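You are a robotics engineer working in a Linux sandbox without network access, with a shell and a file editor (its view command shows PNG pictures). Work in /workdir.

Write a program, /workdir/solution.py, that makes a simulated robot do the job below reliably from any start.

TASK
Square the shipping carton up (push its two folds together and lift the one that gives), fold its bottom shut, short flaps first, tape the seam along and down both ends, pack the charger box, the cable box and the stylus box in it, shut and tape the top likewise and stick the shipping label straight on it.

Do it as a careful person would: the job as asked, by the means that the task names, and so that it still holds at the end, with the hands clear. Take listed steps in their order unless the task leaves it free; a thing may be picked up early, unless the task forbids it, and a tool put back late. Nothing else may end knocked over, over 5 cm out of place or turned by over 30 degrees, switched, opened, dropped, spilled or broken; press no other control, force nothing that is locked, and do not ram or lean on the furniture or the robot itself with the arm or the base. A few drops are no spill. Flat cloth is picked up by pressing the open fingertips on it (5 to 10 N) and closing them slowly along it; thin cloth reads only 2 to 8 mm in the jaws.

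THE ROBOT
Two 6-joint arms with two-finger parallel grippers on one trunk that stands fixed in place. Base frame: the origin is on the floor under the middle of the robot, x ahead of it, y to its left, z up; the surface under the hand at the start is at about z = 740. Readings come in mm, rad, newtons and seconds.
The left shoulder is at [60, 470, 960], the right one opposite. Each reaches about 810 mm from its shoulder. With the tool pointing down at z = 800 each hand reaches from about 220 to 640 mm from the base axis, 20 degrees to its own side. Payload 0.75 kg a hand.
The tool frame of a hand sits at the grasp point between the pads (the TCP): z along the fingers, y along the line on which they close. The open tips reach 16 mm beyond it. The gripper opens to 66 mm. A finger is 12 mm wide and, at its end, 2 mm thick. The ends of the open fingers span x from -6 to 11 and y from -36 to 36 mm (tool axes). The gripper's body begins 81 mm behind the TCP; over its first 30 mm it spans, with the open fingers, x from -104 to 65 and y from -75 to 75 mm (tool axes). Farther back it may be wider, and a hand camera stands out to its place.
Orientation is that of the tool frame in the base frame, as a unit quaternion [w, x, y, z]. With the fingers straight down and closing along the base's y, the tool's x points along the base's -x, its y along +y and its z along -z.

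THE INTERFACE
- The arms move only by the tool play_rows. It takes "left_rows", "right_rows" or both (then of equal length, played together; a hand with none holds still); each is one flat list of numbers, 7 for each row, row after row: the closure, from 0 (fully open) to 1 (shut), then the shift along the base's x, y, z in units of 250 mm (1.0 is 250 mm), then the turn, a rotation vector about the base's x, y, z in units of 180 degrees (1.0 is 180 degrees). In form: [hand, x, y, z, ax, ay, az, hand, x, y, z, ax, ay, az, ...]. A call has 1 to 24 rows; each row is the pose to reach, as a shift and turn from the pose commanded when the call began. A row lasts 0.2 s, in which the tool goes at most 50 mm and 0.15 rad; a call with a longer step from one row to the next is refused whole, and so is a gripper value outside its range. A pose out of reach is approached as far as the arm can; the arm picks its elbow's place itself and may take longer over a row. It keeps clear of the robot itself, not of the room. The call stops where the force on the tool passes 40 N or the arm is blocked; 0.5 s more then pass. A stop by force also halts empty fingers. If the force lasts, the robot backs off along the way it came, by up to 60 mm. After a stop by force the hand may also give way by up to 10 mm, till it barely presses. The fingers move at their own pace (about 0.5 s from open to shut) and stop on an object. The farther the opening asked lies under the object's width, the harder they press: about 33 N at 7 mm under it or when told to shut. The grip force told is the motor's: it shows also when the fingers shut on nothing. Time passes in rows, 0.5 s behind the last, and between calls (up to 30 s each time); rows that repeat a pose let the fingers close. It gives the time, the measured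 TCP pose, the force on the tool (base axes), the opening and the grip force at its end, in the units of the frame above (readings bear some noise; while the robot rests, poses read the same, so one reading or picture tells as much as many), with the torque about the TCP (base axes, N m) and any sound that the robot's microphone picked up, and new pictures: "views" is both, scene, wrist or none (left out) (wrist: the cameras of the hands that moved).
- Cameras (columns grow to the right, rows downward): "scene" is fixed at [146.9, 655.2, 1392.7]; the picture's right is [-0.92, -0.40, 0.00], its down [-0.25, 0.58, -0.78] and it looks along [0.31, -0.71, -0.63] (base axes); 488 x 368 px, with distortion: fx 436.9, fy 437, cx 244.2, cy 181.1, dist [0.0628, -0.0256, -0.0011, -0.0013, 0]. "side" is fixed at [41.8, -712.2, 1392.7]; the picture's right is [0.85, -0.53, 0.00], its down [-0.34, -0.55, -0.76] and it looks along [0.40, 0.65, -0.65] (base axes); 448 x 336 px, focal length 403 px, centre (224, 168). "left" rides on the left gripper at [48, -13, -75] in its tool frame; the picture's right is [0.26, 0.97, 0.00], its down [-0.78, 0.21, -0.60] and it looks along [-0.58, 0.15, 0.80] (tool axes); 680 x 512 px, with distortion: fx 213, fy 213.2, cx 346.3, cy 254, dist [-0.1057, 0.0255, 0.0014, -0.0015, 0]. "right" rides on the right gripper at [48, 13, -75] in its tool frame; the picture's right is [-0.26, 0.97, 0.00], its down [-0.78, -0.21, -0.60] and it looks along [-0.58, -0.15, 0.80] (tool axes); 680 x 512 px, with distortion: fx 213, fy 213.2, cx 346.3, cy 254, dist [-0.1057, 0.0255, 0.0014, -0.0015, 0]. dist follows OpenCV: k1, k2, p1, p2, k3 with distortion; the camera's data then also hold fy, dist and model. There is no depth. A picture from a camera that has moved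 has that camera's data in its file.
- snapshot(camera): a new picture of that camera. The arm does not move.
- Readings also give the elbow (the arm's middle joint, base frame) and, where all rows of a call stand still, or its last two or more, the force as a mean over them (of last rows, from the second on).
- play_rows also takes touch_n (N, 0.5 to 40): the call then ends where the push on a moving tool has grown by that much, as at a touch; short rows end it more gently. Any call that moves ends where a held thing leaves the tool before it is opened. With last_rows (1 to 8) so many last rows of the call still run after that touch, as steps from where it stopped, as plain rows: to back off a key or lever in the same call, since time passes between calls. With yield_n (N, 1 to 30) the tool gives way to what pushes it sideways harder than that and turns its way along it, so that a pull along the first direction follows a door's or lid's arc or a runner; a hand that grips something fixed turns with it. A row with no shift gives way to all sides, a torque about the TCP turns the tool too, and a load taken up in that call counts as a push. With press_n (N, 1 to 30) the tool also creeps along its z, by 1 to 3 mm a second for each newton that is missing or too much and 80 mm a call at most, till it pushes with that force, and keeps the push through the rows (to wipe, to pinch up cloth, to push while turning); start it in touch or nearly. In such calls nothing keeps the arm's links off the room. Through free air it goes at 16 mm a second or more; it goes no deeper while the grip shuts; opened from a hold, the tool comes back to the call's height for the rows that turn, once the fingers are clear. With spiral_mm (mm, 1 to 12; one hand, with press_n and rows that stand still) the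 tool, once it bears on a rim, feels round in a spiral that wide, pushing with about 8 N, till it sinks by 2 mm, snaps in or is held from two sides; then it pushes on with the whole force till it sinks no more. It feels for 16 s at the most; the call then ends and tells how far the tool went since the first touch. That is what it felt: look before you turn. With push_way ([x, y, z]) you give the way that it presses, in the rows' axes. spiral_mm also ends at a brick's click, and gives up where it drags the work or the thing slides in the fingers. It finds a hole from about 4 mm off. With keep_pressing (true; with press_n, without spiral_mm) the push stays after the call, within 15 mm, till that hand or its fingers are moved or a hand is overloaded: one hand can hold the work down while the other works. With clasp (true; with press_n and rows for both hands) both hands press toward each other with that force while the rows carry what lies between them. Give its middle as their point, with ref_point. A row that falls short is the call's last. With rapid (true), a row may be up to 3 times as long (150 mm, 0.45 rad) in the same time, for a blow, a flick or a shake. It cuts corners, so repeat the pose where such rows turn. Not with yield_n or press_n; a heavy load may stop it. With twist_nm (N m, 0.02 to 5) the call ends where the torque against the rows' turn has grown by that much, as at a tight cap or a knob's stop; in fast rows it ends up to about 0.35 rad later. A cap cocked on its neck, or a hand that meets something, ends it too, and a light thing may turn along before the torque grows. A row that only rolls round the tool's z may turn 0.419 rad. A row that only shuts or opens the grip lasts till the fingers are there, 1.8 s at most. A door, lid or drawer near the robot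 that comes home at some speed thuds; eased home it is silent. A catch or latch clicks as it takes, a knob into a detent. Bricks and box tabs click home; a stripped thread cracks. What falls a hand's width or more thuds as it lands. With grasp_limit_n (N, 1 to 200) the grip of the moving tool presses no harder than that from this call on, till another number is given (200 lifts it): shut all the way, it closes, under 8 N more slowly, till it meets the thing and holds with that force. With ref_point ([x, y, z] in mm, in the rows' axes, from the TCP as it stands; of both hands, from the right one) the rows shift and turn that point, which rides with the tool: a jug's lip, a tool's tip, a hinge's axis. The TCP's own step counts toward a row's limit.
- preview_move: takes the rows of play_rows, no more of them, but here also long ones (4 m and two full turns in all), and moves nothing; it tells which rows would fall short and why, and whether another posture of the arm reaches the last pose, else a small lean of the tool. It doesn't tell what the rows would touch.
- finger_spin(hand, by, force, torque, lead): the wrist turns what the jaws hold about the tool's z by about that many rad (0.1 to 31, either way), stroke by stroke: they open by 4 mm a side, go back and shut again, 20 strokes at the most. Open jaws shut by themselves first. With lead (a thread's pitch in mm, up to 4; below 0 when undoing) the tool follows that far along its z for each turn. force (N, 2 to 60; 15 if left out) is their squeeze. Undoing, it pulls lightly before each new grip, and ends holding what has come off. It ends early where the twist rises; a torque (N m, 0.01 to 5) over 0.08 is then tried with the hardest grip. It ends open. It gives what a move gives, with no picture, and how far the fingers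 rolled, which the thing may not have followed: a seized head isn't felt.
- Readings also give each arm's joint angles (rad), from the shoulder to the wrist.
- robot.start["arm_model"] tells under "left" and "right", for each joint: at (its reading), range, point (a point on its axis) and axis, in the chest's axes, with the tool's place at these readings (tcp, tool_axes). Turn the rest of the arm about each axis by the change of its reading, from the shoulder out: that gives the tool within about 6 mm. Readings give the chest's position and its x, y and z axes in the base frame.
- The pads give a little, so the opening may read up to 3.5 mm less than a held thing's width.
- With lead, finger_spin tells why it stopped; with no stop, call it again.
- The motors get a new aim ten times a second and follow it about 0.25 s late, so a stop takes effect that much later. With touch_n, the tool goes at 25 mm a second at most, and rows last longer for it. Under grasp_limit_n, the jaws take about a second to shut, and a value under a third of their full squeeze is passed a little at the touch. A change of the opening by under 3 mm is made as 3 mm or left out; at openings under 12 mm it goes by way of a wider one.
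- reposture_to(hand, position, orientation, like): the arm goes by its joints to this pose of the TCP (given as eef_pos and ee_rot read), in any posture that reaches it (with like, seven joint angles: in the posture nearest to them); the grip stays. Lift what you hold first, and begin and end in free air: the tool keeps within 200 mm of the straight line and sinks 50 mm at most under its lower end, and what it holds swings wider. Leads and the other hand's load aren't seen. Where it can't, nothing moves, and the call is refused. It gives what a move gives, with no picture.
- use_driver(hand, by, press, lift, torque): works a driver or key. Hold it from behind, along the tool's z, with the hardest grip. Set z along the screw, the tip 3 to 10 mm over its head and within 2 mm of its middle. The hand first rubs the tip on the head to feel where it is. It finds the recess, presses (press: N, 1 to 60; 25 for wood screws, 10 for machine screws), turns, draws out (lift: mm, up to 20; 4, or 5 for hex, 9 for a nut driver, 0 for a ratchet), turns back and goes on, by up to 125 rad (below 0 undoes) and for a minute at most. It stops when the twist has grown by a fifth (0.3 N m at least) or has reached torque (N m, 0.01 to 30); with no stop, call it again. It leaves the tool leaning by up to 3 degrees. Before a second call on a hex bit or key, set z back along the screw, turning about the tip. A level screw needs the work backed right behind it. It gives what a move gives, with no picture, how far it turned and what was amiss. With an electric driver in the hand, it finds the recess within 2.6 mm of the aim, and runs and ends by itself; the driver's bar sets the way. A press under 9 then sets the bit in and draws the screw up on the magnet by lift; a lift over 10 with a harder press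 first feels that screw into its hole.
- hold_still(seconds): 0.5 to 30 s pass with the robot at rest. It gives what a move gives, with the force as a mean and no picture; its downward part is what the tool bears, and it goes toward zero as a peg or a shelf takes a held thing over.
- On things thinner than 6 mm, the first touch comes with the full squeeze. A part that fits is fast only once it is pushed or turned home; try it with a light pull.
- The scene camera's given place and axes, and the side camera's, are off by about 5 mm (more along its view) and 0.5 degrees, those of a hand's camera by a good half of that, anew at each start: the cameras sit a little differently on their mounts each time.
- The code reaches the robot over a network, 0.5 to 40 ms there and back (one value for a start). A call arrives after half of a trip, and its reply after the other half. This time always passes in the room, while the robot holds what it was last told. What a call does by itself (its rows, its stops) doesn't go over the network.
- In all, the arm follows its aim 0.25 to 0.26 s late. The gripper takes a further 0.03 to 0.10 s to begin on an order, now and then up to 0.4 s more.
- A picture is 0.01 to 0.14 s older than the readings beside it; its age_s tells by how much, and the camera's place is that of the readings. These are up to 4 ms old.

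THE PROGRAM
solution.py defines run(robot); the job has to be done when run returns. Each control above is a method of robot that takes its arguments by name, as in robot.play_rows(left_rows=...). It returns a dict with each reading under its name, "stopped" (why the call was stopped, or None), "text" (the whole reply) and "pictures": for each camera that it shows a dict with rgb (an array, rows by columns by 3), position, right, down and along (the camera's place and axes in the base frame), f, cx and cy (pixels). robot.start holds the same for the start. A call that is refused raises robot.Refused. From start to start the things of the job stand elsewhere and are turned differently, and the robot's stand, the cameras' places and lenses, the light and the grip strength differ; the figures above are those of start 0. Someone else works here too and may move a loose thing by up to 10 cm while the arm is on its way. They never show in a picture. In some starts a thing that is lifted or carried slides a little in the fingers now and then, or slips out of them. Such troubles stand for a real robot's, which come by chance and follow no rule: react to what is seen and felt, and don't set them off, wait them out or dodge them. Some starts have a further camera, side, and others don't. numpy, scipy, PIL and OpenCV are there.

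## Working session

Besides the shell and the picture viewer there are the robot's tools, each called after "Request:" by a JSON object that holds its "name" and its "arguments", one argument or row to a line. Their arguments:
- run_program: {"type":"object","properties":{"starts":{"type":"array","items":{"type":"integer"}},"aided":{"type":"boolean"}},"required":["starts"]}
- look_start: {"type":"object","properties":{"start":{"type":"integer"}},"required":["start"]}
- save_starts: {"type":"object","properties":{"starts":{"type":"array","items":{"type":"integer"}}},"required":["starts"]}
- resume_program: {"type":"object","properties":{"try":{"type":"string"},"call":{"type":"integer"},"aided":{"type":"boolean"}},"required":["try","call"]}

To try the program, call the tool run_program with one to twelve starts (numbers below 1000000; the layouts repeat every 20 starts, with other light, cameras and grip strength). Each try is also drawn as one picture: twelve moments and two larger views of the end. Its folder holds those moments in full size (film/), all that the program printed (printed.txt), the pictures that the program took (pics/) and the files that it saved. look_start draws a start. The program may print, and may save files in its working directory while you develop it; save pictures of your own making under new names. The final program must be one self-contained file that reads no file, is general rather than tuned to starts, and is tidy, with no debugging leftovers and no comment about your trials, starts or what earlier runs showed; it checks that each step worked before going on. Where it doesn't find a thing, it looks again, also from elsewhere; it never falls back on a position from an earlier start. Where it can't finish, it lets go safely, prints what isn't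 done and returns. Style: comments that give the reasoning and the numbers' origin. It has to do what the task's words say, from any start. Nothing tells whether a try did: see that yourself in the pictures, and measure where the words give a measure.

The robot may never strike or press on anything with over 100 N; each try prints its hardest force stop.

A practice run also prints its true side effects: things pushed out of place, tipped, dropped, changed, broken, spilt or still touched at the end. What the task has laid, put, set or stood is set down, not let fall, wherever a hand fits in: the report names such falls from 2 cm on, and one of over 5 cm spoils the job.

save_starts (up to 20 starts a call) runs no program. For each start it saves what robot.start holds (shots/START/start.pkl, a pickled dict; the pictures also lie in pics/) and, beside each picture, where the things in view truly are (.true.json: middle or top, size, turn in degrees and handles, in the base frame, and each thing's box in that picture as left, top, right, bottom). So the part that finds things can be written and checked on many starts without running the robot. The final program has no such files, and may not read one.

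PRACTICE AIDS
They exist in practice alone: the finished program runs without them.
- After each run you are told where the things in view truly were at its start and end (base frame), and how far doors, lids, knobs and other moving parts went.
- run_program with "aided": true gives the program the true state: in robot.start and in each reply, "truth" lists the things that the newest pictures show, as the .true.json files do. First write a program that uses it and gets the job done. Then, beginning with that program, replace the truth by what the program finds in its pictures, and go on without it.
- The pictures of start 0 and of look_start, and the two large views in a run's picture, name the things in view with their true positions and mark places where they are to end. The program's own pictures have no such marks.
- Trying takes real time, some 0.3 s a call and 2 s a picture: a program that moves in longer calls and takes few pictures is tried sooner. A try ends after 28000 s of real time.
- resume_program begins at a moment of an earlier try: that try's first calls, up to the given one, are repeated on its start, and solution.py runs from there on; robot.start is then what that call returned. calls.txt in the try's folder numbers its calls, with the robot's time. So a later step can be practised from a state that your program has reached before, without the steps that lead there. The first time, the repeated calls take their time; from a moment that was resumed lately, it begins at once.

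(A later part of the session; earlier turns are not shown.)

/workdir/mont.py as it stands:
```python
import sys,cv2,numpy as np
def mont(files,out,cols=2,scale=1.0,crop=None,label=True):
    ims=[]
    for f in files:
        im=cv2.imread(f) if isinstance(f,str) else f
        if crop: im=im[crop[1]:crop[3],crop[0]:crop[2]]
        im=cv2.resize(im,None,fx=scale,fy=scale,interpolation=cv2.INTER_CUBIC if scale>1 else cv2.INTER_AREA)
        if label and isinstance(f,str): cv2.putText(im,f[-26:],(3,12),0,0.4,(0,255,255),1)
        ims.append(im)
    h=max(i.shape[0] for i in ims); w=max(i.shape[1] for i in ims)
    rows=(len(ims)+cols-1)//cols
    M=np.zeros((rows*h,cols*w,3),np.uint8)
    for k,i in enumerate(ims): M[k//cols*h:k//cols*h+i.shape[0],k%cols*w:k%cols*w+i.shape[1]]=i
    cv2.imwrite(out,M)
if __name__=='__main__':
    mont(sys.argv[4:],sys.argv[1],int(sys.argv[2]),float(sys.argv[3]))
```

Request:
{"name": "run_program", "arguments": {
  "starts": [600,601,610,619,603,605,607]
}}

```text
start 600: the program ran to its end; ended at 1710 s after 1001 calls; force stops 0; side effects: none; picture: runs/127_start600/film.png
truly, at the start (base frame, mm): shipping carton middle [375.0, -110.0, 742.0], turned -92.0 degrees; charger box middle [419.0, 226.0, 758.0], turned 76.0 degrees; shipping carton inside top [331.0, -108.0, 818.0], turned -92.0 degrees; cable box middle [403.0, 78.0, 752.0], turned -49.0 degrees; stylus box middle [281.0, 178.0, 751.0], turned -80.0 degrees; shipping label middle [585.0, 111.0, 815.0], turned -67.0 degrees; shipping carton back wall middle [369.0, -260.0, 751.0], turned to 178.0 degrees (shut 90.0, open 0.0); shipping carton back bottom flap middle [281.0, -257.0, 751.0], turned to 0.0 degrees (shut 90.0, open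 0.0); shipping carton back top flap middle [458.0, -263.0, 751.0], turned to 0.0 degrees (shut 90.0, open 0.0); shipping carton right wall middle [368.0, -295.0, 744.0], turned to 2.0 degrees (shut 90.0, open 0.0); shipping carton left wall middle [377.0, -75.0, 748.0], turned to 2.0 degrees (shut 90.0, open 0.0); shipping carton front bottom flap middle [287.0, -107.0, 742.0], turned to 0.0 degrees (shut 90.0, open 0.0); shipping carton front top flap middle [464.0, -114.0, 742.0], turned to 0.0 degrees (shut 90.0, open 0.0); shipping carton right bottom flap middle [283.0, -292.0, 744.0], turned to -0.0 degrees (shut 90.0, open 0.0); shipping carton left bottom flap middle [292.0, -72.0, 748.0], turned to 0.0 degrees (shut 90.0, open 0.0); shipping carton right top flap middle [453.0, -298.0, 744.0], turned to -0.0 degrees (shut 90.0, open 0.0)
truly, at the end (base frame, mm): shipping carton middle [455.0, -190.0, 792.0], turned -82.0 degrees; shipping label middle [347.0, -207.0, 845.0], turned -173.0 degrees; shipping carton right top flap middle [387.0, -276.0, 839.0], turned to 90.3 degrees (shut 90.0, open 0.0); shipping carton back top flap middle [341.0, -211.0, 843.0], turned to 90.3 degrees (shut 90.0, open 0.0); shipping carton right wall middle [394.0, -314.0, 792.0], turned to 87.5 degrees (shut 90.0, open 0.0); shipping carton front top flap middle [417.0, -195.0, 843.0], turned to 90.3 degrees (shut 90.0, open 0.0); shipping carton back wall middle [303.0, -216.0, 792.0], turned to 92.5 degrees (shut 90.0, open 0.0); shipping carton left top flap middle [371.0, -130.0, 839.0], turned to 90.0 degrees (shut 90.0, open 0.0); shipping carton left wall middle [364.0, -92.0, 792.0], turned to 87.5 degrees (shut 90.0, open 0.0)
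truly, parts that move: shipping carton back wall turns from 90 (shut) to 0 (open) degrees: 178 at the start, 45 to 178 on the way, 92.5 at the end; shipping carton back bottom flap turns from 90 (shut) to 0 (open) degrees: 0 at the start, -2 to 90.4 on the way, 90 at the end; shipping carton back top flap turns from 90 (shut) to 0 (open) degrees: 0 at the start, -42.4 to 90.3 on the way, 90.3 at the end; shipping carton right wall turns from 90 (shut) to 0 (open) degrees: 2 at the start, 2 to 135 on the way, 87.5 at the end; shipping carton left wall turns from 90 (shut) to 0 (open) degrees: 2 at the start, 2 to 135 on the way, 87.5 at the end; shipping carton front bottom flap turns from 90 (shut) to 0 (open) degrees: 0 at the start, 0 to 90.4 on the way, 90 at the end; shipping carton front top flap turns from 90 (shut) to 0 (open) degrees: 0 at the start, -49.9 to 90.4 on the way, 90.3 at the end; shipping carton right bottom flap turns from 90 (shut) to 0 (open) degrees: -0 at the start, -0 to 154.2 on the way, 89.7 at the end
The carton is packed, taped and labelled.

start 601: the program ran to its end; ended at 1689 s after 992 calls; force stops 0; side effects: none; picture: runs/127_start601/film.png
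truly, at the start (base frame, mm): shipping carton middle [321.0, -224.0, 742.0], turned -91.0 degrees; charger box middle [348.0, -23.0, 758.0], turned -114.0 degrees; shipping carton inside top [276.0, -223.0, 818.0], turned -91.0 degrees; cable box middle [455.0, 173.0, 752.0], turned 0.0 degrees; stylus box middle [251.0, 68.0, 751.0], turned -93.0 degrees; shipping label middle [526.0, 45.0, 815.0], turned -124.0 degrees; shipping carton back top flap middle [406.0, -376.0, 751.0], turned to 0.0 degrees (shut 90.0, open 0.0); leaflet middle [649.0, -342.0, 873.0], turned -86.0 degrees; shipping carton back wall middle [318.0, -374.0, 751.0], turned to 178.0 degrees (shut 90.0, open 0.0); shipping carton front top flap middle [410.0, -226.0, 742.0], turned to 0.0 degrees (shut 90.0, open 0.0); label feeder middle [548.0, 31.0, 777.0], turned -124.0 degrees; shipping carton left top flap middle [407.0, -191.0, 748.0], turned to 0.0 degrees (shut 90.0, open 0.0); shipping carton back bottom flap middle [229.0, -372.0, 751.0], turned to 0.0 degrees (shut 90.0, open 0.0); shipping carton left wall middle [322.0, -189.0, 748.0], turned to 2.0 degrees (shut 90.0, open 0.0); shipping carton front bottom flap middle [232.0, -222.0, 742.0], turned to 0.0 degrees (shut 90.0, open 0.0); shipping carton left bottom flap middle [237.0, -187.0, 748.0], turned to 0.0 degrees (shut 90.0, open 0.0)
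truly, at the end (base frame, mm): shipping carton middle [442.0, -209.0, 792.0], turned -86.0 degrees; shipping label middle [334.0, -218.0, 845.0], turned -175.0 degrees; shipping carton right top flap middle [370.0, -290.0, 838.0], turned to 91.7 degrees (shut 90.0, open 0.0); shipping carton back top flap middle [327.0, -222.0, 843.0], turned to 90.4 degrees (shut 90.0, open 0.0); shipping carton right wall middle [374.0, -328.0, 792.0], turned to 88.4 degrees (shut 90.0, open 0.0); shipping carton front top flap middle [404.0, -212.0, 843.0], turned to 90.3 degrees (shut 90.0, open 0.0); shipping carton back wall middle [289.0, -224.0, 792.0], turned to 91.6 degrees (shut 90.0, open 0.0); shipping carton left top flap middle [361.0, -143.0, 838.0], turned to 91.6 degrees (shut 90.0, open 0.0); shipping carton left wall middle [357.0, -105.0, 792.0], turned to 88.4 degrees (shut 90.0, open 0.0); leaflet middle [649.0, -342.0, 873.0], turned -86.0 degrees
truly, parts that move: shipping carton back top flap turns from 90 (shut) to 0 (open) degrees: 0 at the start, -49.5 to 90.4 on the way, 90.4 at the end; shipping carton back wall turns from 90 (shut) to 0 (open) degrees: 178 at the start, 45 to 178 on the way, 91.6 at the end; shipping carton front top flap turns from 90 (shut) to 0 (open) degrees: 0 at the start, -42.5 to 90.4 on the way, 90.3 at the end; shipping carton left top flap turns from 90 (shut) to 0 (open) degrees: 0 at the start, 0 to 151.1 on the way, 91.6 at the end; shipping carton back bottom flap turns from 90 (shut) to 0 (open) degrees: 0 at the start, -1.9 to 90.5 on the way, 90.1 at the end; shipping carton left wall turns from 90 (shut) to 0 (open) degrees: 2 at the start, 2 to 135 on the way, 88.4 at the end; shipping carton front bottom flap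 turns from 90 (shut) to 0 (open) degrees: 0 at the start, 0 to 90.6 on the way, 90 at the end; shipping carton left bottom flap turns from 90 (shut) to 0 (open) degrees: 0 at the start, 0 to 157.3 on the way, 89.8 at the end
The carton is packed, taped and labelled.

start 610: the program ran to its end; ended at 2472 s after 1418 calls; force stops 0; side effects: none; picture: runs/127_start610/film.png
truly, at the start (base frame, mm): shipping carton middle [421.0, -165.0, 742.0], turned -53.0 degrees; charger box middle [355.0, 132.0, 758.0], turned 119.0 degrees; shipping carton inside top [385.0, -191.0, 818.0], turned -53.0 degrees; cable box middle [607.0, -70.0, 752.0], turned -26.0 degrees; stylus box middle [341.0, 28.0, 751.0], turned -165.0 degrees; shipping label middle [562.0, 54.0, 815.0], turned -85.0 degrees; shipping carton left top flap middle [468.0, -86.0, 748.0], turned to 0.0 degrees (shut 90.0, open 0.0); shipping carton left bottom flap middle [332.0, -187.0, 748.0], turned to 0.0 degrees (shut 90.0, open 0.0); shipping carton front bottom flap middle [350.0, -218.0, 742.0], turned to 0.0 degrees (shut 90.0, open 0.0); label feeder middle [587.0, 57.0, 777.0], turned -85.0 degrees; shipping carton left wall middle [400.0, -136.0, 748.0], turned to 2.0 degrees (shut 90.0, open 0.0); shipping carton front top flap middle [492.0, -112.0, 742.0], turned to 0.0 degrees (shut 90.0, open 0.0); shipping carton back bottom flap middle [439.0, -338.0, 751.0], turned to 0.0 degrees (shut 90.0, open 0.0); shipping carton back wall middle [510.0, -285.0, 751.0], turned to 178.0 degrees (shut 90.0, open 0.0); shipping carton back top flap middle [582.0, -232.0, 751.0], turned to 0.0 degrees (shut 90.0, open 0.0)
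truly, at the end (base frame, mm): shipping carton middle [444.0, -200.0, 792.0], turned -82.0 degrees; shipping label middle [336.0, -219.0, 845.0], turned -172.0 degrees; shipping carton right top flap middle [377.0, -287.0, 839.0], turned to 90.0 degrees (shut 90.0, open 0.0); shipping carton back top flap middle [331.0, -222.0, 843.0], turned to 90.3 degrees (shut 90.0, open 0.0); shipping carton right wall middle [384.0, -324.0, 792.0], turned to 87.4 degrees (shut 90.0, open 0.0); shipping carton front top flap middle [406.0, -205.0, 843.0], turned to 90.3 degrees (shut 90.0, open 0.0); shipping carton back wall middle [293.0, -228.0, 792.0], turned to 92.6 degrees (shut 90.0, open 0.0); shipping carton left top flap middle [360.0, -140.0, 839.0], turned to 90.4 degrees (shut 90.0, open 0.0); shipping carton left wall middle [353.0, -103.0, 792.0], turned to 87.4 degrees (shut 90.0, open 0.0)
truly, parts that move: shipping carton left top flap turns from 90 (shut) to 0 (open) degrees: 0 at the start, 0 to 149.8 on the way, 90.4 at the end; shipping carton left bottom flap turns from 90 (shut) to 0 (open) degrees: 0 at the start, 0 to 154.2 on the way, 89.7 at the end; shipping carton front bottom flap turns from 90 (shut) to 0 (open) degrees: 0 at the start, 0 to 90.4 on the way, 90 at the end; shipping carton left wall turns from 90 (shut) to 0 (open) degrees: 2 at the start, 2 to 135 on the way, 87.4 at the end; shipping carton front top flap turns from 90 (shut) to 0 (open) degrees: 0 at the start, -48.5 to 90.4 on the way, 90.3 at the end; shipping carton back bottom flap turns from 90 (shut) to 0 (open) degrees: 0 at the start, -1.8 to 90.4 on the way, 90 at the end; shipping carton back wall turns from 90 (shut) to 0 (open) degrees: 178 at the start, 45 to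 178 on the way, 92.6 at the end; shipping carton back top flap turns from 90 (shut) to 0 (open) degrees: 0 at the start, -43.1 to 90.3 on the way, 90.3 at the end
Trouble with taping the bottom: a move was stopped (stopped in row 11 (right hand): the held thing left the tool; the commanded pose is now the measured one).
The carton is packed, taped and labelled.

start 619: the program ran to its end; ended at 1893 s after 1110 calls; force stops 0; side effects: none; picture: runs/127_start619/film.png
truly, at the start (base frame, mm): shipping carton middle [401.0, -132.0, 742.0], turned -90.0 degrees; charger box middle [370.0, 62.0, 758.0], turned -165.0 degrees; shipping carton inside top [357.0, -132.0, 818.0], turned -90.0 degrees; cable box middle [375.0, 262.0, 752.0], turned -33.0 degrees; stylus box middle [257.0, 96.0, 751.0], turned -95.0 degrees; shipping label middle [523.0, 117.0, 815.0], turned -60.0 degrees; label feeder middle [545.0, 130.0, 777.0], turned -60.0 degrees; shipping carton left bottom flap middle [316.0, -97.0, 748.0], turned to 0.0 degrees (shut 90.0, open 0.0); shipping carton front bottom flap middle [312.0, -132.0, 742.0], turned to 0.0 degrees (shut 90.0, open 0.0); shipping carton left wall middle [401.0, -97.0, 748.0], turned to 2.0 degrees (shut 90.0, open 0.0); shipping carton back bottom flap middle [313.0, -282.0, 751.0], turned to 0.0 degrees (shut 90.0, open 0.0); shipping carton back wall middle [402.0, -282.0, 751.0], turned to 178.0 degrees (shut 90.0, open 0.0); shipping carton left top flap middle [486.0, -97.0, 748.0], turned to 0.0 degrees (shut 90.0, open 0.0); shipping carton front top flap middle [490.0, -132.0, 742.0], turned to 0.0 degrees (shut 90.0, open 0.0); shipping carton right bottom flap middle [317.0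, -317.0, 744.0], turned to -0.0 degrees (shut 90.0, open 0.0); shipping carton right wall middle [402.0, -317.0, 744.0], turned to 2.0 degrees (shut 90.0, open 0.0)
truly, at the end (base frame, mm): shipping carton middle [492.0, -197.0, 792.0], turned -82.0 degrees; shipping label middle [385.0, -214.0, 845.0], turned -172.0 degrees; shipping carton right top flap middle [424.0, -284.0, 839.0], turned to 90.0 degrees (shut 90.0, open 0.0); shipping carton back top flap middle [378.0, -219.0, 843.0], turned to 90.3 degrees (shut 90.0, open 0.0); shipping carton right wall middle [431.0, -322.0, 792.0], turned to 87.4 degrees (shut 90.0, open 0.0); shipping carton front top flap middle [454.0, -202.0, 843.0], turned to 90.2 degrees (shut 90.0, open 0.0); shipping carton back wall middle [340.0, -224.0, 792.0], turned to 92.6 degrees (shut 90.0, open 0.0); shipping carton left top flap middle [408.0, -137.0, 839.0], turned to 90.0 degrees (shut 90.0, open 0.0); shipping carton left wall middle [401.0, -100.0, 792.0], turned to 87.4 degrees (shut 90.0, open 0.0); leaflet middle [636.0, -259.0, 873.0], turned -92.0 degrees
truly, parts that move: shipping carton left bottom flap turns from 90 (shut) to 0 (open) degrees: 0 at the start, 0 to 155.9 on the way, 89.7 at the end; shipping carton front bottom flap turns from 90 (shut) to 0 (open) degrees: 0 at the start, 0 to 90.4 on the way, 90.2 at the end; shipping carton left wall turns from 90 (shut) to 0 (open) degrees: 2 at the start, 2 to 135 on the way, 87.4 at the end; shipping carton back bottom flap turns from 90 (shut) to 0 (open) degrees: 0 at the start, -1.8 to 90.4 on the way, 90 at the end; shipping carton back wall turns from 90 (shut) to 0 (open) degrees: 178 at the start, 45 to 178 on the way, 92.6 at the end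; shipping carton left top flap turns from 90 (shut) to 0 (open) degrees: 0 at the start, 0 to 148.1 on the way, 90 at the end; shipping carton front top flap turns from 90 (shut) to 0 (open) degrees: 0 at the start, -41.3 to 90.4 on the way, 90.2 at the end; shipping carton right bottom flap turns from 90 (shut) to 0 (open) degrees: -0 at the start, -0 to 153.5 on the way, 89.8 at the end
The carton is packed, taped and labelled.

start 603: the program ran to its end; ended at 1793 s after 1058 calls; force stops 0; side effects: none; picture: runs/127_start603/film.png
truly, at the start (base frame, mm): shipping carton middle [452.0, -180.0, 742.0], turned -109.0 degrees; charger box middle [494.0, -3.0, 758.0], turned -95.0 degrees; shipping carton inside top [410.0, -166.0, 818.0], turned -109.0 degrees; cable box middle [555.0, 233.0, 752.0], turned 54.0 degrees; stylus box middle [392.0, 131.0, 751.0], turned -102.0 degrees; shipping label middle [624.0, 64.0, 815.0], turned -88.0 degrees; shipping carton back bottom flap middle [320.0, -294.0, 751.0], turned to 0.0 degrees (shut 90.0, open 0.0); shipping carton front bottom flap middle [368.0, -152.0, 742.0], turned to 0.0 degrees (shut 90.0, open 0.0); shipping carton left bottom flap middle [383.0, -120.0, 748.0], turned to 0.0 degrees (shut 90.0, open 0.0); shipping carton back wall middle [404.0, -323.0, 751.0], turned to 178.0 degrees (shut 90.0, open 0.0); shipping carton right bottom flap middle [313.0, -329.0, 744.0], turned to -0.0 degrees (shut 90.0, open 0.0); shipping carton left wall middle [463.0, -147.0, 748.0], turned to 2.0 degrees (shut 90.0, open 0.0); shipping carton right wall middle [393.0, -356.0, 744.0], turned to 2.0 degrees (shut 90.0, open 0.0); shipping carton back top flap middle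 [489.0, -351.0, 751.0], turned to 0.0 degrees (shut 90.0, open 0.0); shipping carton front top flap middle [536.0, -209.0, 742.0], turned to 0.0 degrees (shut 90.0, open 0.0); shipping carton left top flap middle [544.0, -174.0, 748.0], turned to 0.0 degrees (shut 90.0, open 0.0)
truly, at the end (base frame, mm): shipping carton middle [459.0, -199.0, 792.0], turned -82.0 degrees; shipping label middle [351.0, -215.0, 845.0], turned -172.0 degrees; shipping carton right top flap middle [392.0, -286.0, 838.0], turned to 91.9 degrees (shut 90.0, open 0.0); shipping carton back top flap middle [346.0, -222.0, 843.0], turned to 90.4 degrees (shut 90.0, open 0.0); shipping carton right wall middle [399.0, -324.0, 792.0], turned to 87.4 degrees (shut 90.0, open 0.0); shipping carton front top flap middle [421.0, -204.0, 843.0], turned to 90.3 degrees (shut 90.0, open 0.0); shipping carton back wall middle [308.0, -227.0, 792.0], turned to 92.6 degrees (shut 90.0, open 0.0); shipping carton left top flap middle [375.0, -140.0, 837.0], turned to 92.5 degrees (shut 90.0, open 0.0); shipping carton left wall middle [368.0, -102.0, 792.0], turned to 87.4 degrees (shut 90.0, open 0.0)
truly, parts that move: shipping carton back bottom flap turns from 90 (shut) to 0 (open) degrees: 0 at the start, -1.8 to 90.4 on the way, 90.1 at the end; shipping carton front bottom flap turns from 90 (shut) to 0 (open) degrees: 0 at the start, 0 to 90.5 on the way, 90.1 at the end; shipping carton left bottom flap turns from 90 (shut) to 0 (open) degrees: 0 at the start, 0 to 159 on the way, 89.7 at the end; shipping carton back wall turns from 90 (shut) to 0 (open) degrees: 178 at the start, 45 to 178 on the way, 92.6 at the end; shipping carton right bottom flap turns from 90 (shut) to 0 (open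) degrees: -0 at the start, -0 to 155.2 on the way, 89.8 at the end; shipping carton left wall turns from 90 (shut) to 0 (open) degrees: 2 at the start, 2 to 135 on the way, 87.4 at the end; shipping carton right wall turns from 90 (shut) to 0 (open) degrees: 2 at the start, 2 to 135 on the way, 87.4 at the end; shipping carton back top flap turns from 90 (shut) to 0 (open) degrees: 0 at the start, -47.2 to 90.4 on the way, 90.4 at the end
The carton is packed, taped and labelled.

start 605: the program ran to its end; ended at 1764 s after 1039 calls; force stops 0; side effects: none; picture: runs/127_start605/film.png
truly, at the start (base frame, mm): shipping carton middle [434.0, -181.0, 742.0], turned -67.0 degrees; charger box middle [431.0, 33.0, 758.0], turned 176.0 degrees; shipping carton inside top [393.0, -198.0, 818.0], turned -67.0 degrees; cable box middle [444.0, 169.0, 752.0], turned 11.0 degrees; stylus box middle [314.0, 58.0, 751.0], turned -107.0 degrees; shipping label middle [597.0, 64.0, 815.0], turned -62.0 degrees; shipping carton back bottom flap middle [410.0, -353.0, 751.0], turned to 0.0 degrees (shut 90.0, open 0.0); shipping carton front bottom flap middle [352.0, -215.0, 742.0], turned to 0.0 degrees (shut 90.0, open 0.0); shipping carton left bottom flap middle [342.0, -181.0, 748.0], turned to 0.0 degrees (shut 90.0, open 0.0); shipping carton back wall middle [492.0, -319.0, 751.0], turned to 178.0 degrees (shut 90.0, open 0.0); shipping carton left wall middle [420.0, -148.0, 748.0], turned to 2.0 degrees (shut 90.0, open 0.0); shipping carton right bottom flap middle [427.0, -384.0, 744.0], turned to -0.0 degrees (shut 90.0, open 0.0); shipping carton right wall middle [506.0, -351.0, 744.0], turned to 2.0 degrees (shut 90.0,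 open 0.0); shipping carton back top flap middle [574.0, -284.0, 751.0], turned to 0.0 degrees (shut 90.0, open 0.0); shipping carton front top flap middle [516.0, -146.0, 742.0], turned to 0.0 degrees (shut 90.0, open 0.0); shipping carton left top flap middle [499.0, -115.0, 748.0], turned to 0.0 degrees (shut 90.0, open 0.0)
truly, at the end (base frame, mm): shipping carton middle [462.0, -196.0, 792.0], turned -83.0 degrees; shipping label middle [357.0, -213.0, 845.0], turned -173.0 degrees; shipping carton right top flap middle [394.0, -282.0, 839.0], turned to 90.8 degrees (shut 90.0, open 0.0); shipping carton back top flap middle [348.0, -216.0, 843.0], turned to 90.3 degrees (shut 90.0, open 0.0); shipping carton right wall middle [400.0, -319.0, 792.0], turned to 87.4 degrees (shut 90.0, open 0.0); shipping carton front top flap middle [424.0, -200.0, 843.0], turned to 90.3 degrees (shut 90.0, open 0.0); shipping carton back wall middle [310.0, -221.0, 792.0], turned to 92.6 degrees (shut 90.0, open 0.0); shipping carton left top flap middle [379.0, -135.0, 838.0], turned to 91.5 degrees (shut 90.0, open 0.0); red tape gun middle [422.0, -559.0, 769.0], turned 6.0 degrees; shipping carton left wall middle [372.0, -97.0, 792.0], turned to 87.4 degrees (shut 90.0, open 0.0)
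truly, parts that move: shipping carton back bottom flap turns from 90 (shut) to 0 (open) degrees: 0 at the start, -1.8 to 90.5 on the way, 90 at the end; shipping carton front bottom flap turns from 90 (shut) to 0 (open) degrees: 0 at the start, 0 to 90.5 on the way, 90 at the end; shipping carton left bottom flap turns from 90 (shut) to 0 (open) degrees: 0 at the start, 0 to 156.7 on the way, 89.7 at the end; shipping carton back wall turns from 90 (shut) to 0 (open) degrees: 178 at the start, 47 to 178 on the way, 92.6 at the end; shipping carton left wall turns from 90 (shut) to 0 (open) degrees: 2 at the start, 2 to 133 on the way, 87.4 at the end; shipping carton right bottom flap turns from 90 (shut) to 0 (open) degrees: -0 at the start, -0 to 157.1 on the way, 89.8 at the end; shipping carton right wall turns from 90 (shut) to 0 (open) degrees: 2 at the start, 2 to 133 on the way, 87.4 at the end; shipping carton back top flap turns from 90 (shut) to 0 (open) degrees: 0 at the start, -51.3 to 90.4 on the way, 90.3 at the end
The carton is packed, taped and labelled.

start 607: the program ran to its end; ended at 1817 s after 1092 calls; force stops 0; side effects: none; picture: runs/127_start607/film.png
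truly, at the start (base frame, mm): shipping carton middle [408.0, -272.0, 742.0], turned -75.0 degrees; charger box middle [394.0, -89.0, 758.0], turned -90.0 degrees; shipping carton inside top [364.0, -283.0, 818.0], turned -75.0 degrees; cable box middle [328.0, 116.0, 752.0], turned 4.0 degrees; stylus box middle [291.0, 17.0, 751.0], turned -175.0 degrees; shipping label middle [488.0, -12.0, 815.0], turned -98.0 degrees; label feeder middle [514.0, -15.0, 777.0], turned -98.0 degrees; shipping carton back wall middle [446.0, -416.0, 751.0], turned to 178.0 degrees (shut 90.0, open 0.0); shipping carton back top flap middle [532.0, -394.0, 751.0], turned to 0.0 degrees (shut 90.0, open 0.0); shipping carton back bottom flap middle [360.0, -439.0, 751.0], turned to 0.0 degrees (shut 90.0, open 0.0); shipping carton front top flap middle [493.0, -249.0, 742.0], turned to 0.0 degrees (shut 90.0, open 0.0); shipping carton left wall middle [398.0, -238.0, 748.0], turned to 2.0 degrees (shut 90.0, open 0.0); shipping carton left top flap middle [481.0, -216.0, 748.0], turned to 0.0 degrees (shut 90.0, open 0.0); shipping carton front bottom flap middle [322.0, -295.0, 742.0], turned to 0.0 degrees (shut 90.0, open 0.0); shipping carton left bottom flap middle [316.0, -260.0, 748.0], turned to 0.0 degrees (shut 90.0, open 0.0); red tape gun middle [422.0, -658.0, 769.0], turned -8.0 degrees
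truly, at the end (base frame, mm): shipping carton middle [455.0, -202.0, 792.0], turned -82.0 degrees; shipping label middle [348.0, -218.0, 845.0], turned -171.0 degrees; shipping carton right top flap middle [389.0, -289.0, 839.0], turned to 90.4 degrees (shut 90.0, open 0.0); shipping carton back top flap middle [342.0, -223.0, 843.0], turned to 90.3 degrees (shut 90.0, open 0.0); shipping carton right wall middle [395.0, -326.0, 792.0], turned to 88.1 degrees (shut 90.0, open 0.0); shipping carton front top flap middle [417.0, -208.0, 843.0], turned to 90.3 degrees (shut 90.0, open 0.0); shipping carton back wall middle [304.0, -229.0, 792.0], turned to 91.9 degrees (shut 90.0, open 0.0); shipping carton left top flap middle [370.0, -142.0, 839.0], turned to 90.6 degrees (shut 90.0, open 0.0); shipping carton left wall middle [363.0, -105.0, 792.0], turned to 88.1 degrees (shut 90.0, open 0.0)
truly, parts that move: shipping carton back wall turns from 90 (shut) to 0 (open) degrees: 178 at the start, 45 to 178 on the way, 91.9 at the end; shipping carton back top flap turns from 90 (shut) to 0 (open) degrees: 0 at the start, -48.8 to 90.4 on the way, 90.3 at the end; shipping carton back bottom flap turns from 90 (shut) to 0 (open) degrees: 0 at the start, -1.9 to 90.5 on the way, 90.1 at the end; shipping carton front top flap turns from 90 (shut) to 0 (open) degrees: 0 at the start, -41.3 to 90.4 on the way, 90.3 at the end; shipping carton left wall turns from 90 (shut) to 0 (open) degrees: 2 at the start, 2 to 135 on the way, 88.1 at the end; shipping carton left top flap turns from 90 (shut) to 0 (open) degrees: 0 at the start, 0 to 149.9 on the way, 90.6 at the end; shipping carton front bottom flap turns from 90 (shut) to 0 (open) degrees: 0 at the start, 0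 to 90.5 on the way, 90.1 at the end; shipping carton left bottom flap turns from 90 (shut) to 0 (open) degrees: 0 at the start, 0 to 155.3 on the way, 89.7 at the end
Trouble with taping the top: a move was stopped (stopped in row 5 (right hand): the held thing left the tool; the commanded pose is now the measured one).
The carton is packed, taped and labelled.
```

```bash
cd /workdir; cmp solution.py exp/solution_127.py && echo same; cat sheet.py; python3 sheet.py v/a.png runs/127_start{600,601,610,619}; python3 sheet.py v/b.png runs/127_start{603,605,607}
```

```text
same
"sheet.py OUT RUN... : per run the taped bottom (left, right view), the packed carton, the end (left, right view)"
import sys,glob,json,os,cv2,numpy as np
def crop(D,n,cam,point,r,size=256):
    j=json.load(open(f'{D}/pics/{n:03d}_{cam}.json')); im=cv2.imread(f'{D}/pics/{n:03d}_{cam}.png')
    R=np.column_stack([j['right'],j['down'],j['along']]); d=np.array(point)-j['position']; dist=np.linalg.norm(d); z=d/dist
    up=np.array([0,0,1.]) if z[2]>-0.9 else np.array([1.,0,0]); x=np.cross(z,up); x/=np.linalg.norm(x); y=np.cross(z,x)
    u,v=np.meshgrid(*[np.linspace(-r,r,size)]*2); c=(d+u[...,None]*x+v[...,None]*y)@R; a,b=c[...,0]/c[...,2],c[...,1]/c[...,2]; r2=a*a+b*b
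    k=1+j['dist'][0]*r2+j['dist'][1]*r2*r2
    o=cv2.remap(im,np.float32(a*k*j['f']+j['cx']),np.float32(b*k*j['f']+j['cy']),cv2.INTER_CUBIC)
    return np.clip(o*(190/np.percentile(o,97)),0,255).astype(np.uint8)
rows=[]
for D in sys.argv[2:]:
    P=sorted((int(os.path.basename(f).split('_')[0]),os.path.basename(f)[:-5].split('_')[1],json.load(open(f))) for f in glob.glob(D+'/pics/*.json') if 'true' not in f and not os.path.basename(f).startswith('000'))
    sets=[n for n,c,j in P if c=='left' and any(m==n+1 and d=='right' for m,d,_ in P) and any(m==n+2 and d=='scene' for m,d,_ in P)]
    hold=[n for n,c,j in P if c=='right' and n>250 and j['along'][2]>-0.35 and j['position'][1]<-450]
    inside=[n for n,c,j in P if c=='right' and n>hold[0] and n<hold[-1] and j['along'][2]<-0.6 and np.hypot(j['position'][0]-385,j['position'][1]+212)<150 and j['position'][2]>1040 and n-1 not in sets]
    b=min(n for n in sets if n>max(h for h in hold if h<inside[0])); e=sets[-1]; i=inside[-1]
    row=[crop(D,b,'left',(390,-212,850),165),crop(D,b+1,'right',(390,-212,850),165),crop(D,i,'right',(390,-212,790),150),crop(D,e,'left',(390,-212,800),150),crop(D,e+1,'right',(390,-212,800),150)]
    cv2.putText(row[0],D.split('_')[-1],(4,16),0,.55,(0,255,255),2); rows.append(np.hstack(row))
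cv2.imwrite(sys.argv[1],np.vstack(rows))
```

View /workdir/v/a.png

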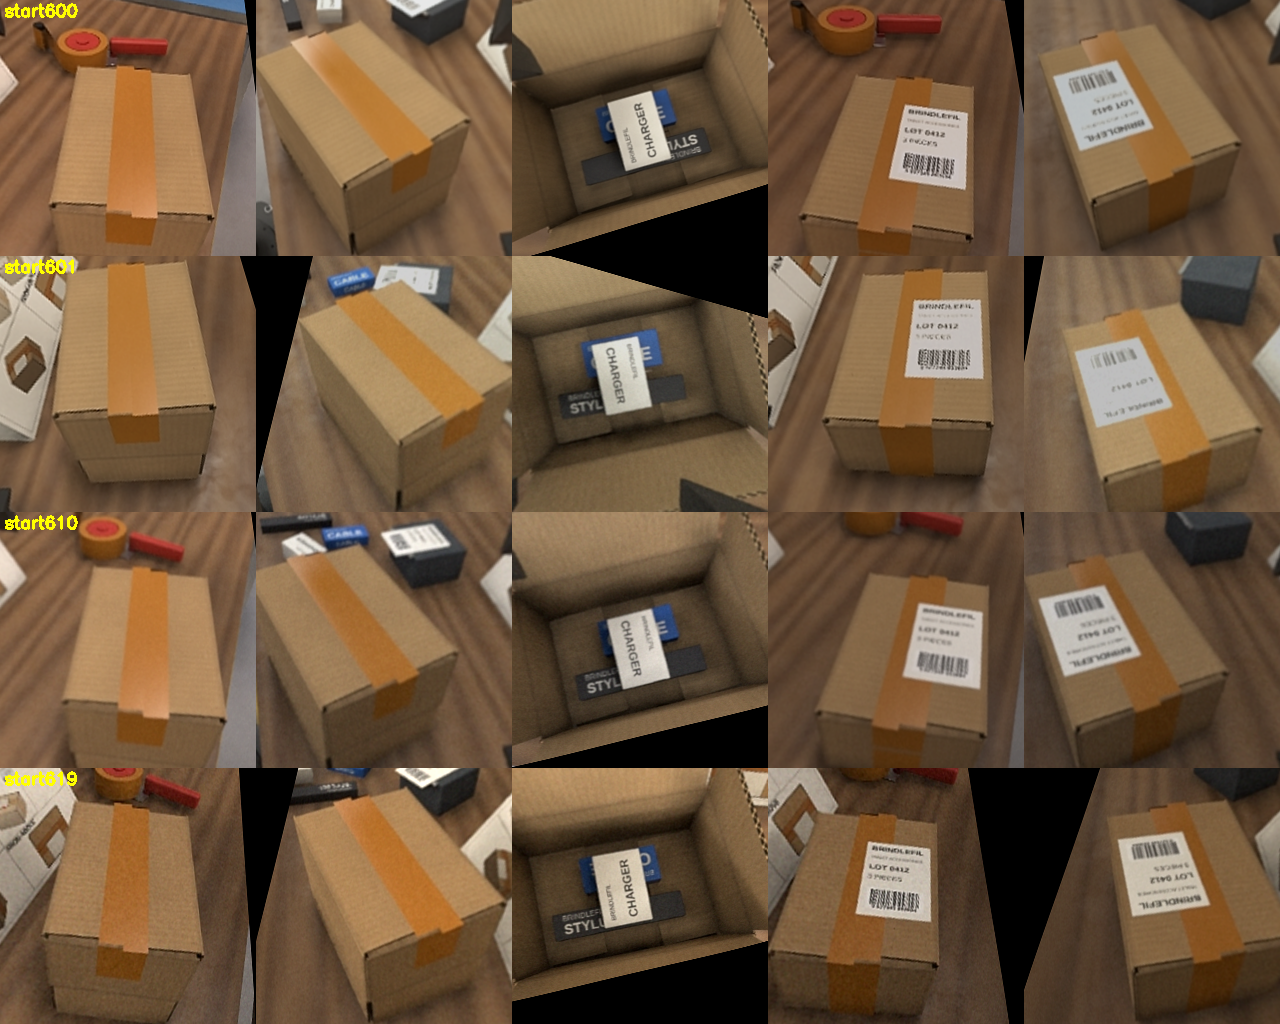

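View /workdir/v/b.png

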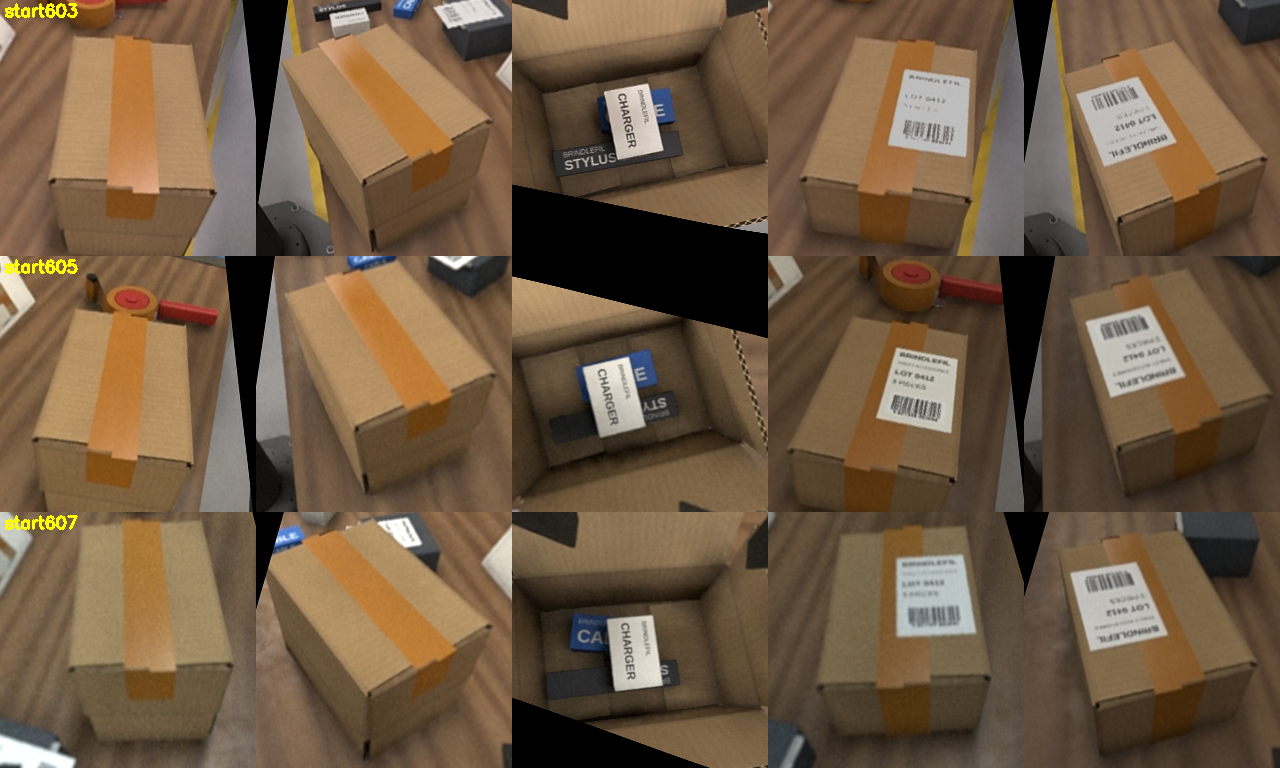

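```bash
cd /workdir; sed -n 1,40p solution.py; grep -n -i -E "trial|layout|start [0-9]|earlier run|debug|truth|open\(|pickle|TODO|watch_|\bcs\(|\bst\(" solution.py; python3 mont.py v/a.png 2 0.8 $(for r in 610 607; do ls runs/127_start$r/film/* | head -1;  ls runs/127_start$r/film/* | tail -1; done); ls runs/127_start610/film
```

```text
"""Square up, tape, pack, seal and label a shipping carton.

The flat carton first serves as a pattern to calibrate the arms and cameras. All things are then found by fitting their
known shapes to the pictures. Each step looks at what it has achieved and goes on from there, so it can be begun again
after a mishap. Lengths are in mm; STEPS, near the end, lists the job.
"""
import contextlib
import functools
import itertools

import numpy as np
import cv2
from scipy import ndimage, optimize
from scipy.spatial.transform import Rotation

HANDS = ("left", "right")
TABLE = 740.0                   # height of the table top (task sheet)
EX, EY, EZ = np.eye(3)


class Failed(Exception):
    """A step did not work and cannot be put right."""


# ------------------------------------------------------------------ geometry
# Poses are 4 x 4 matrices in mm; angles in the task's steps are in degrees.

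def vec(*a):
    return np.array(a, float)


def unit(v):
    return np.asarray(v, float) / np.linalg.norm(v)


def pose(p=(0, 0, 0), rot=None):
    t = np.eye(4)
    t[:3, 3] = p
    if rot is not None:
        t[:3, :3] = rot
00_0s.png
01_277s.png
02_618s.png
03_1088s.png
04_1336s.png
05_1572s.png
06_1824s.png
07_1990s.png
08_2103s.png
09_2266s.png
10_2378s.png
11_2472s.png
```

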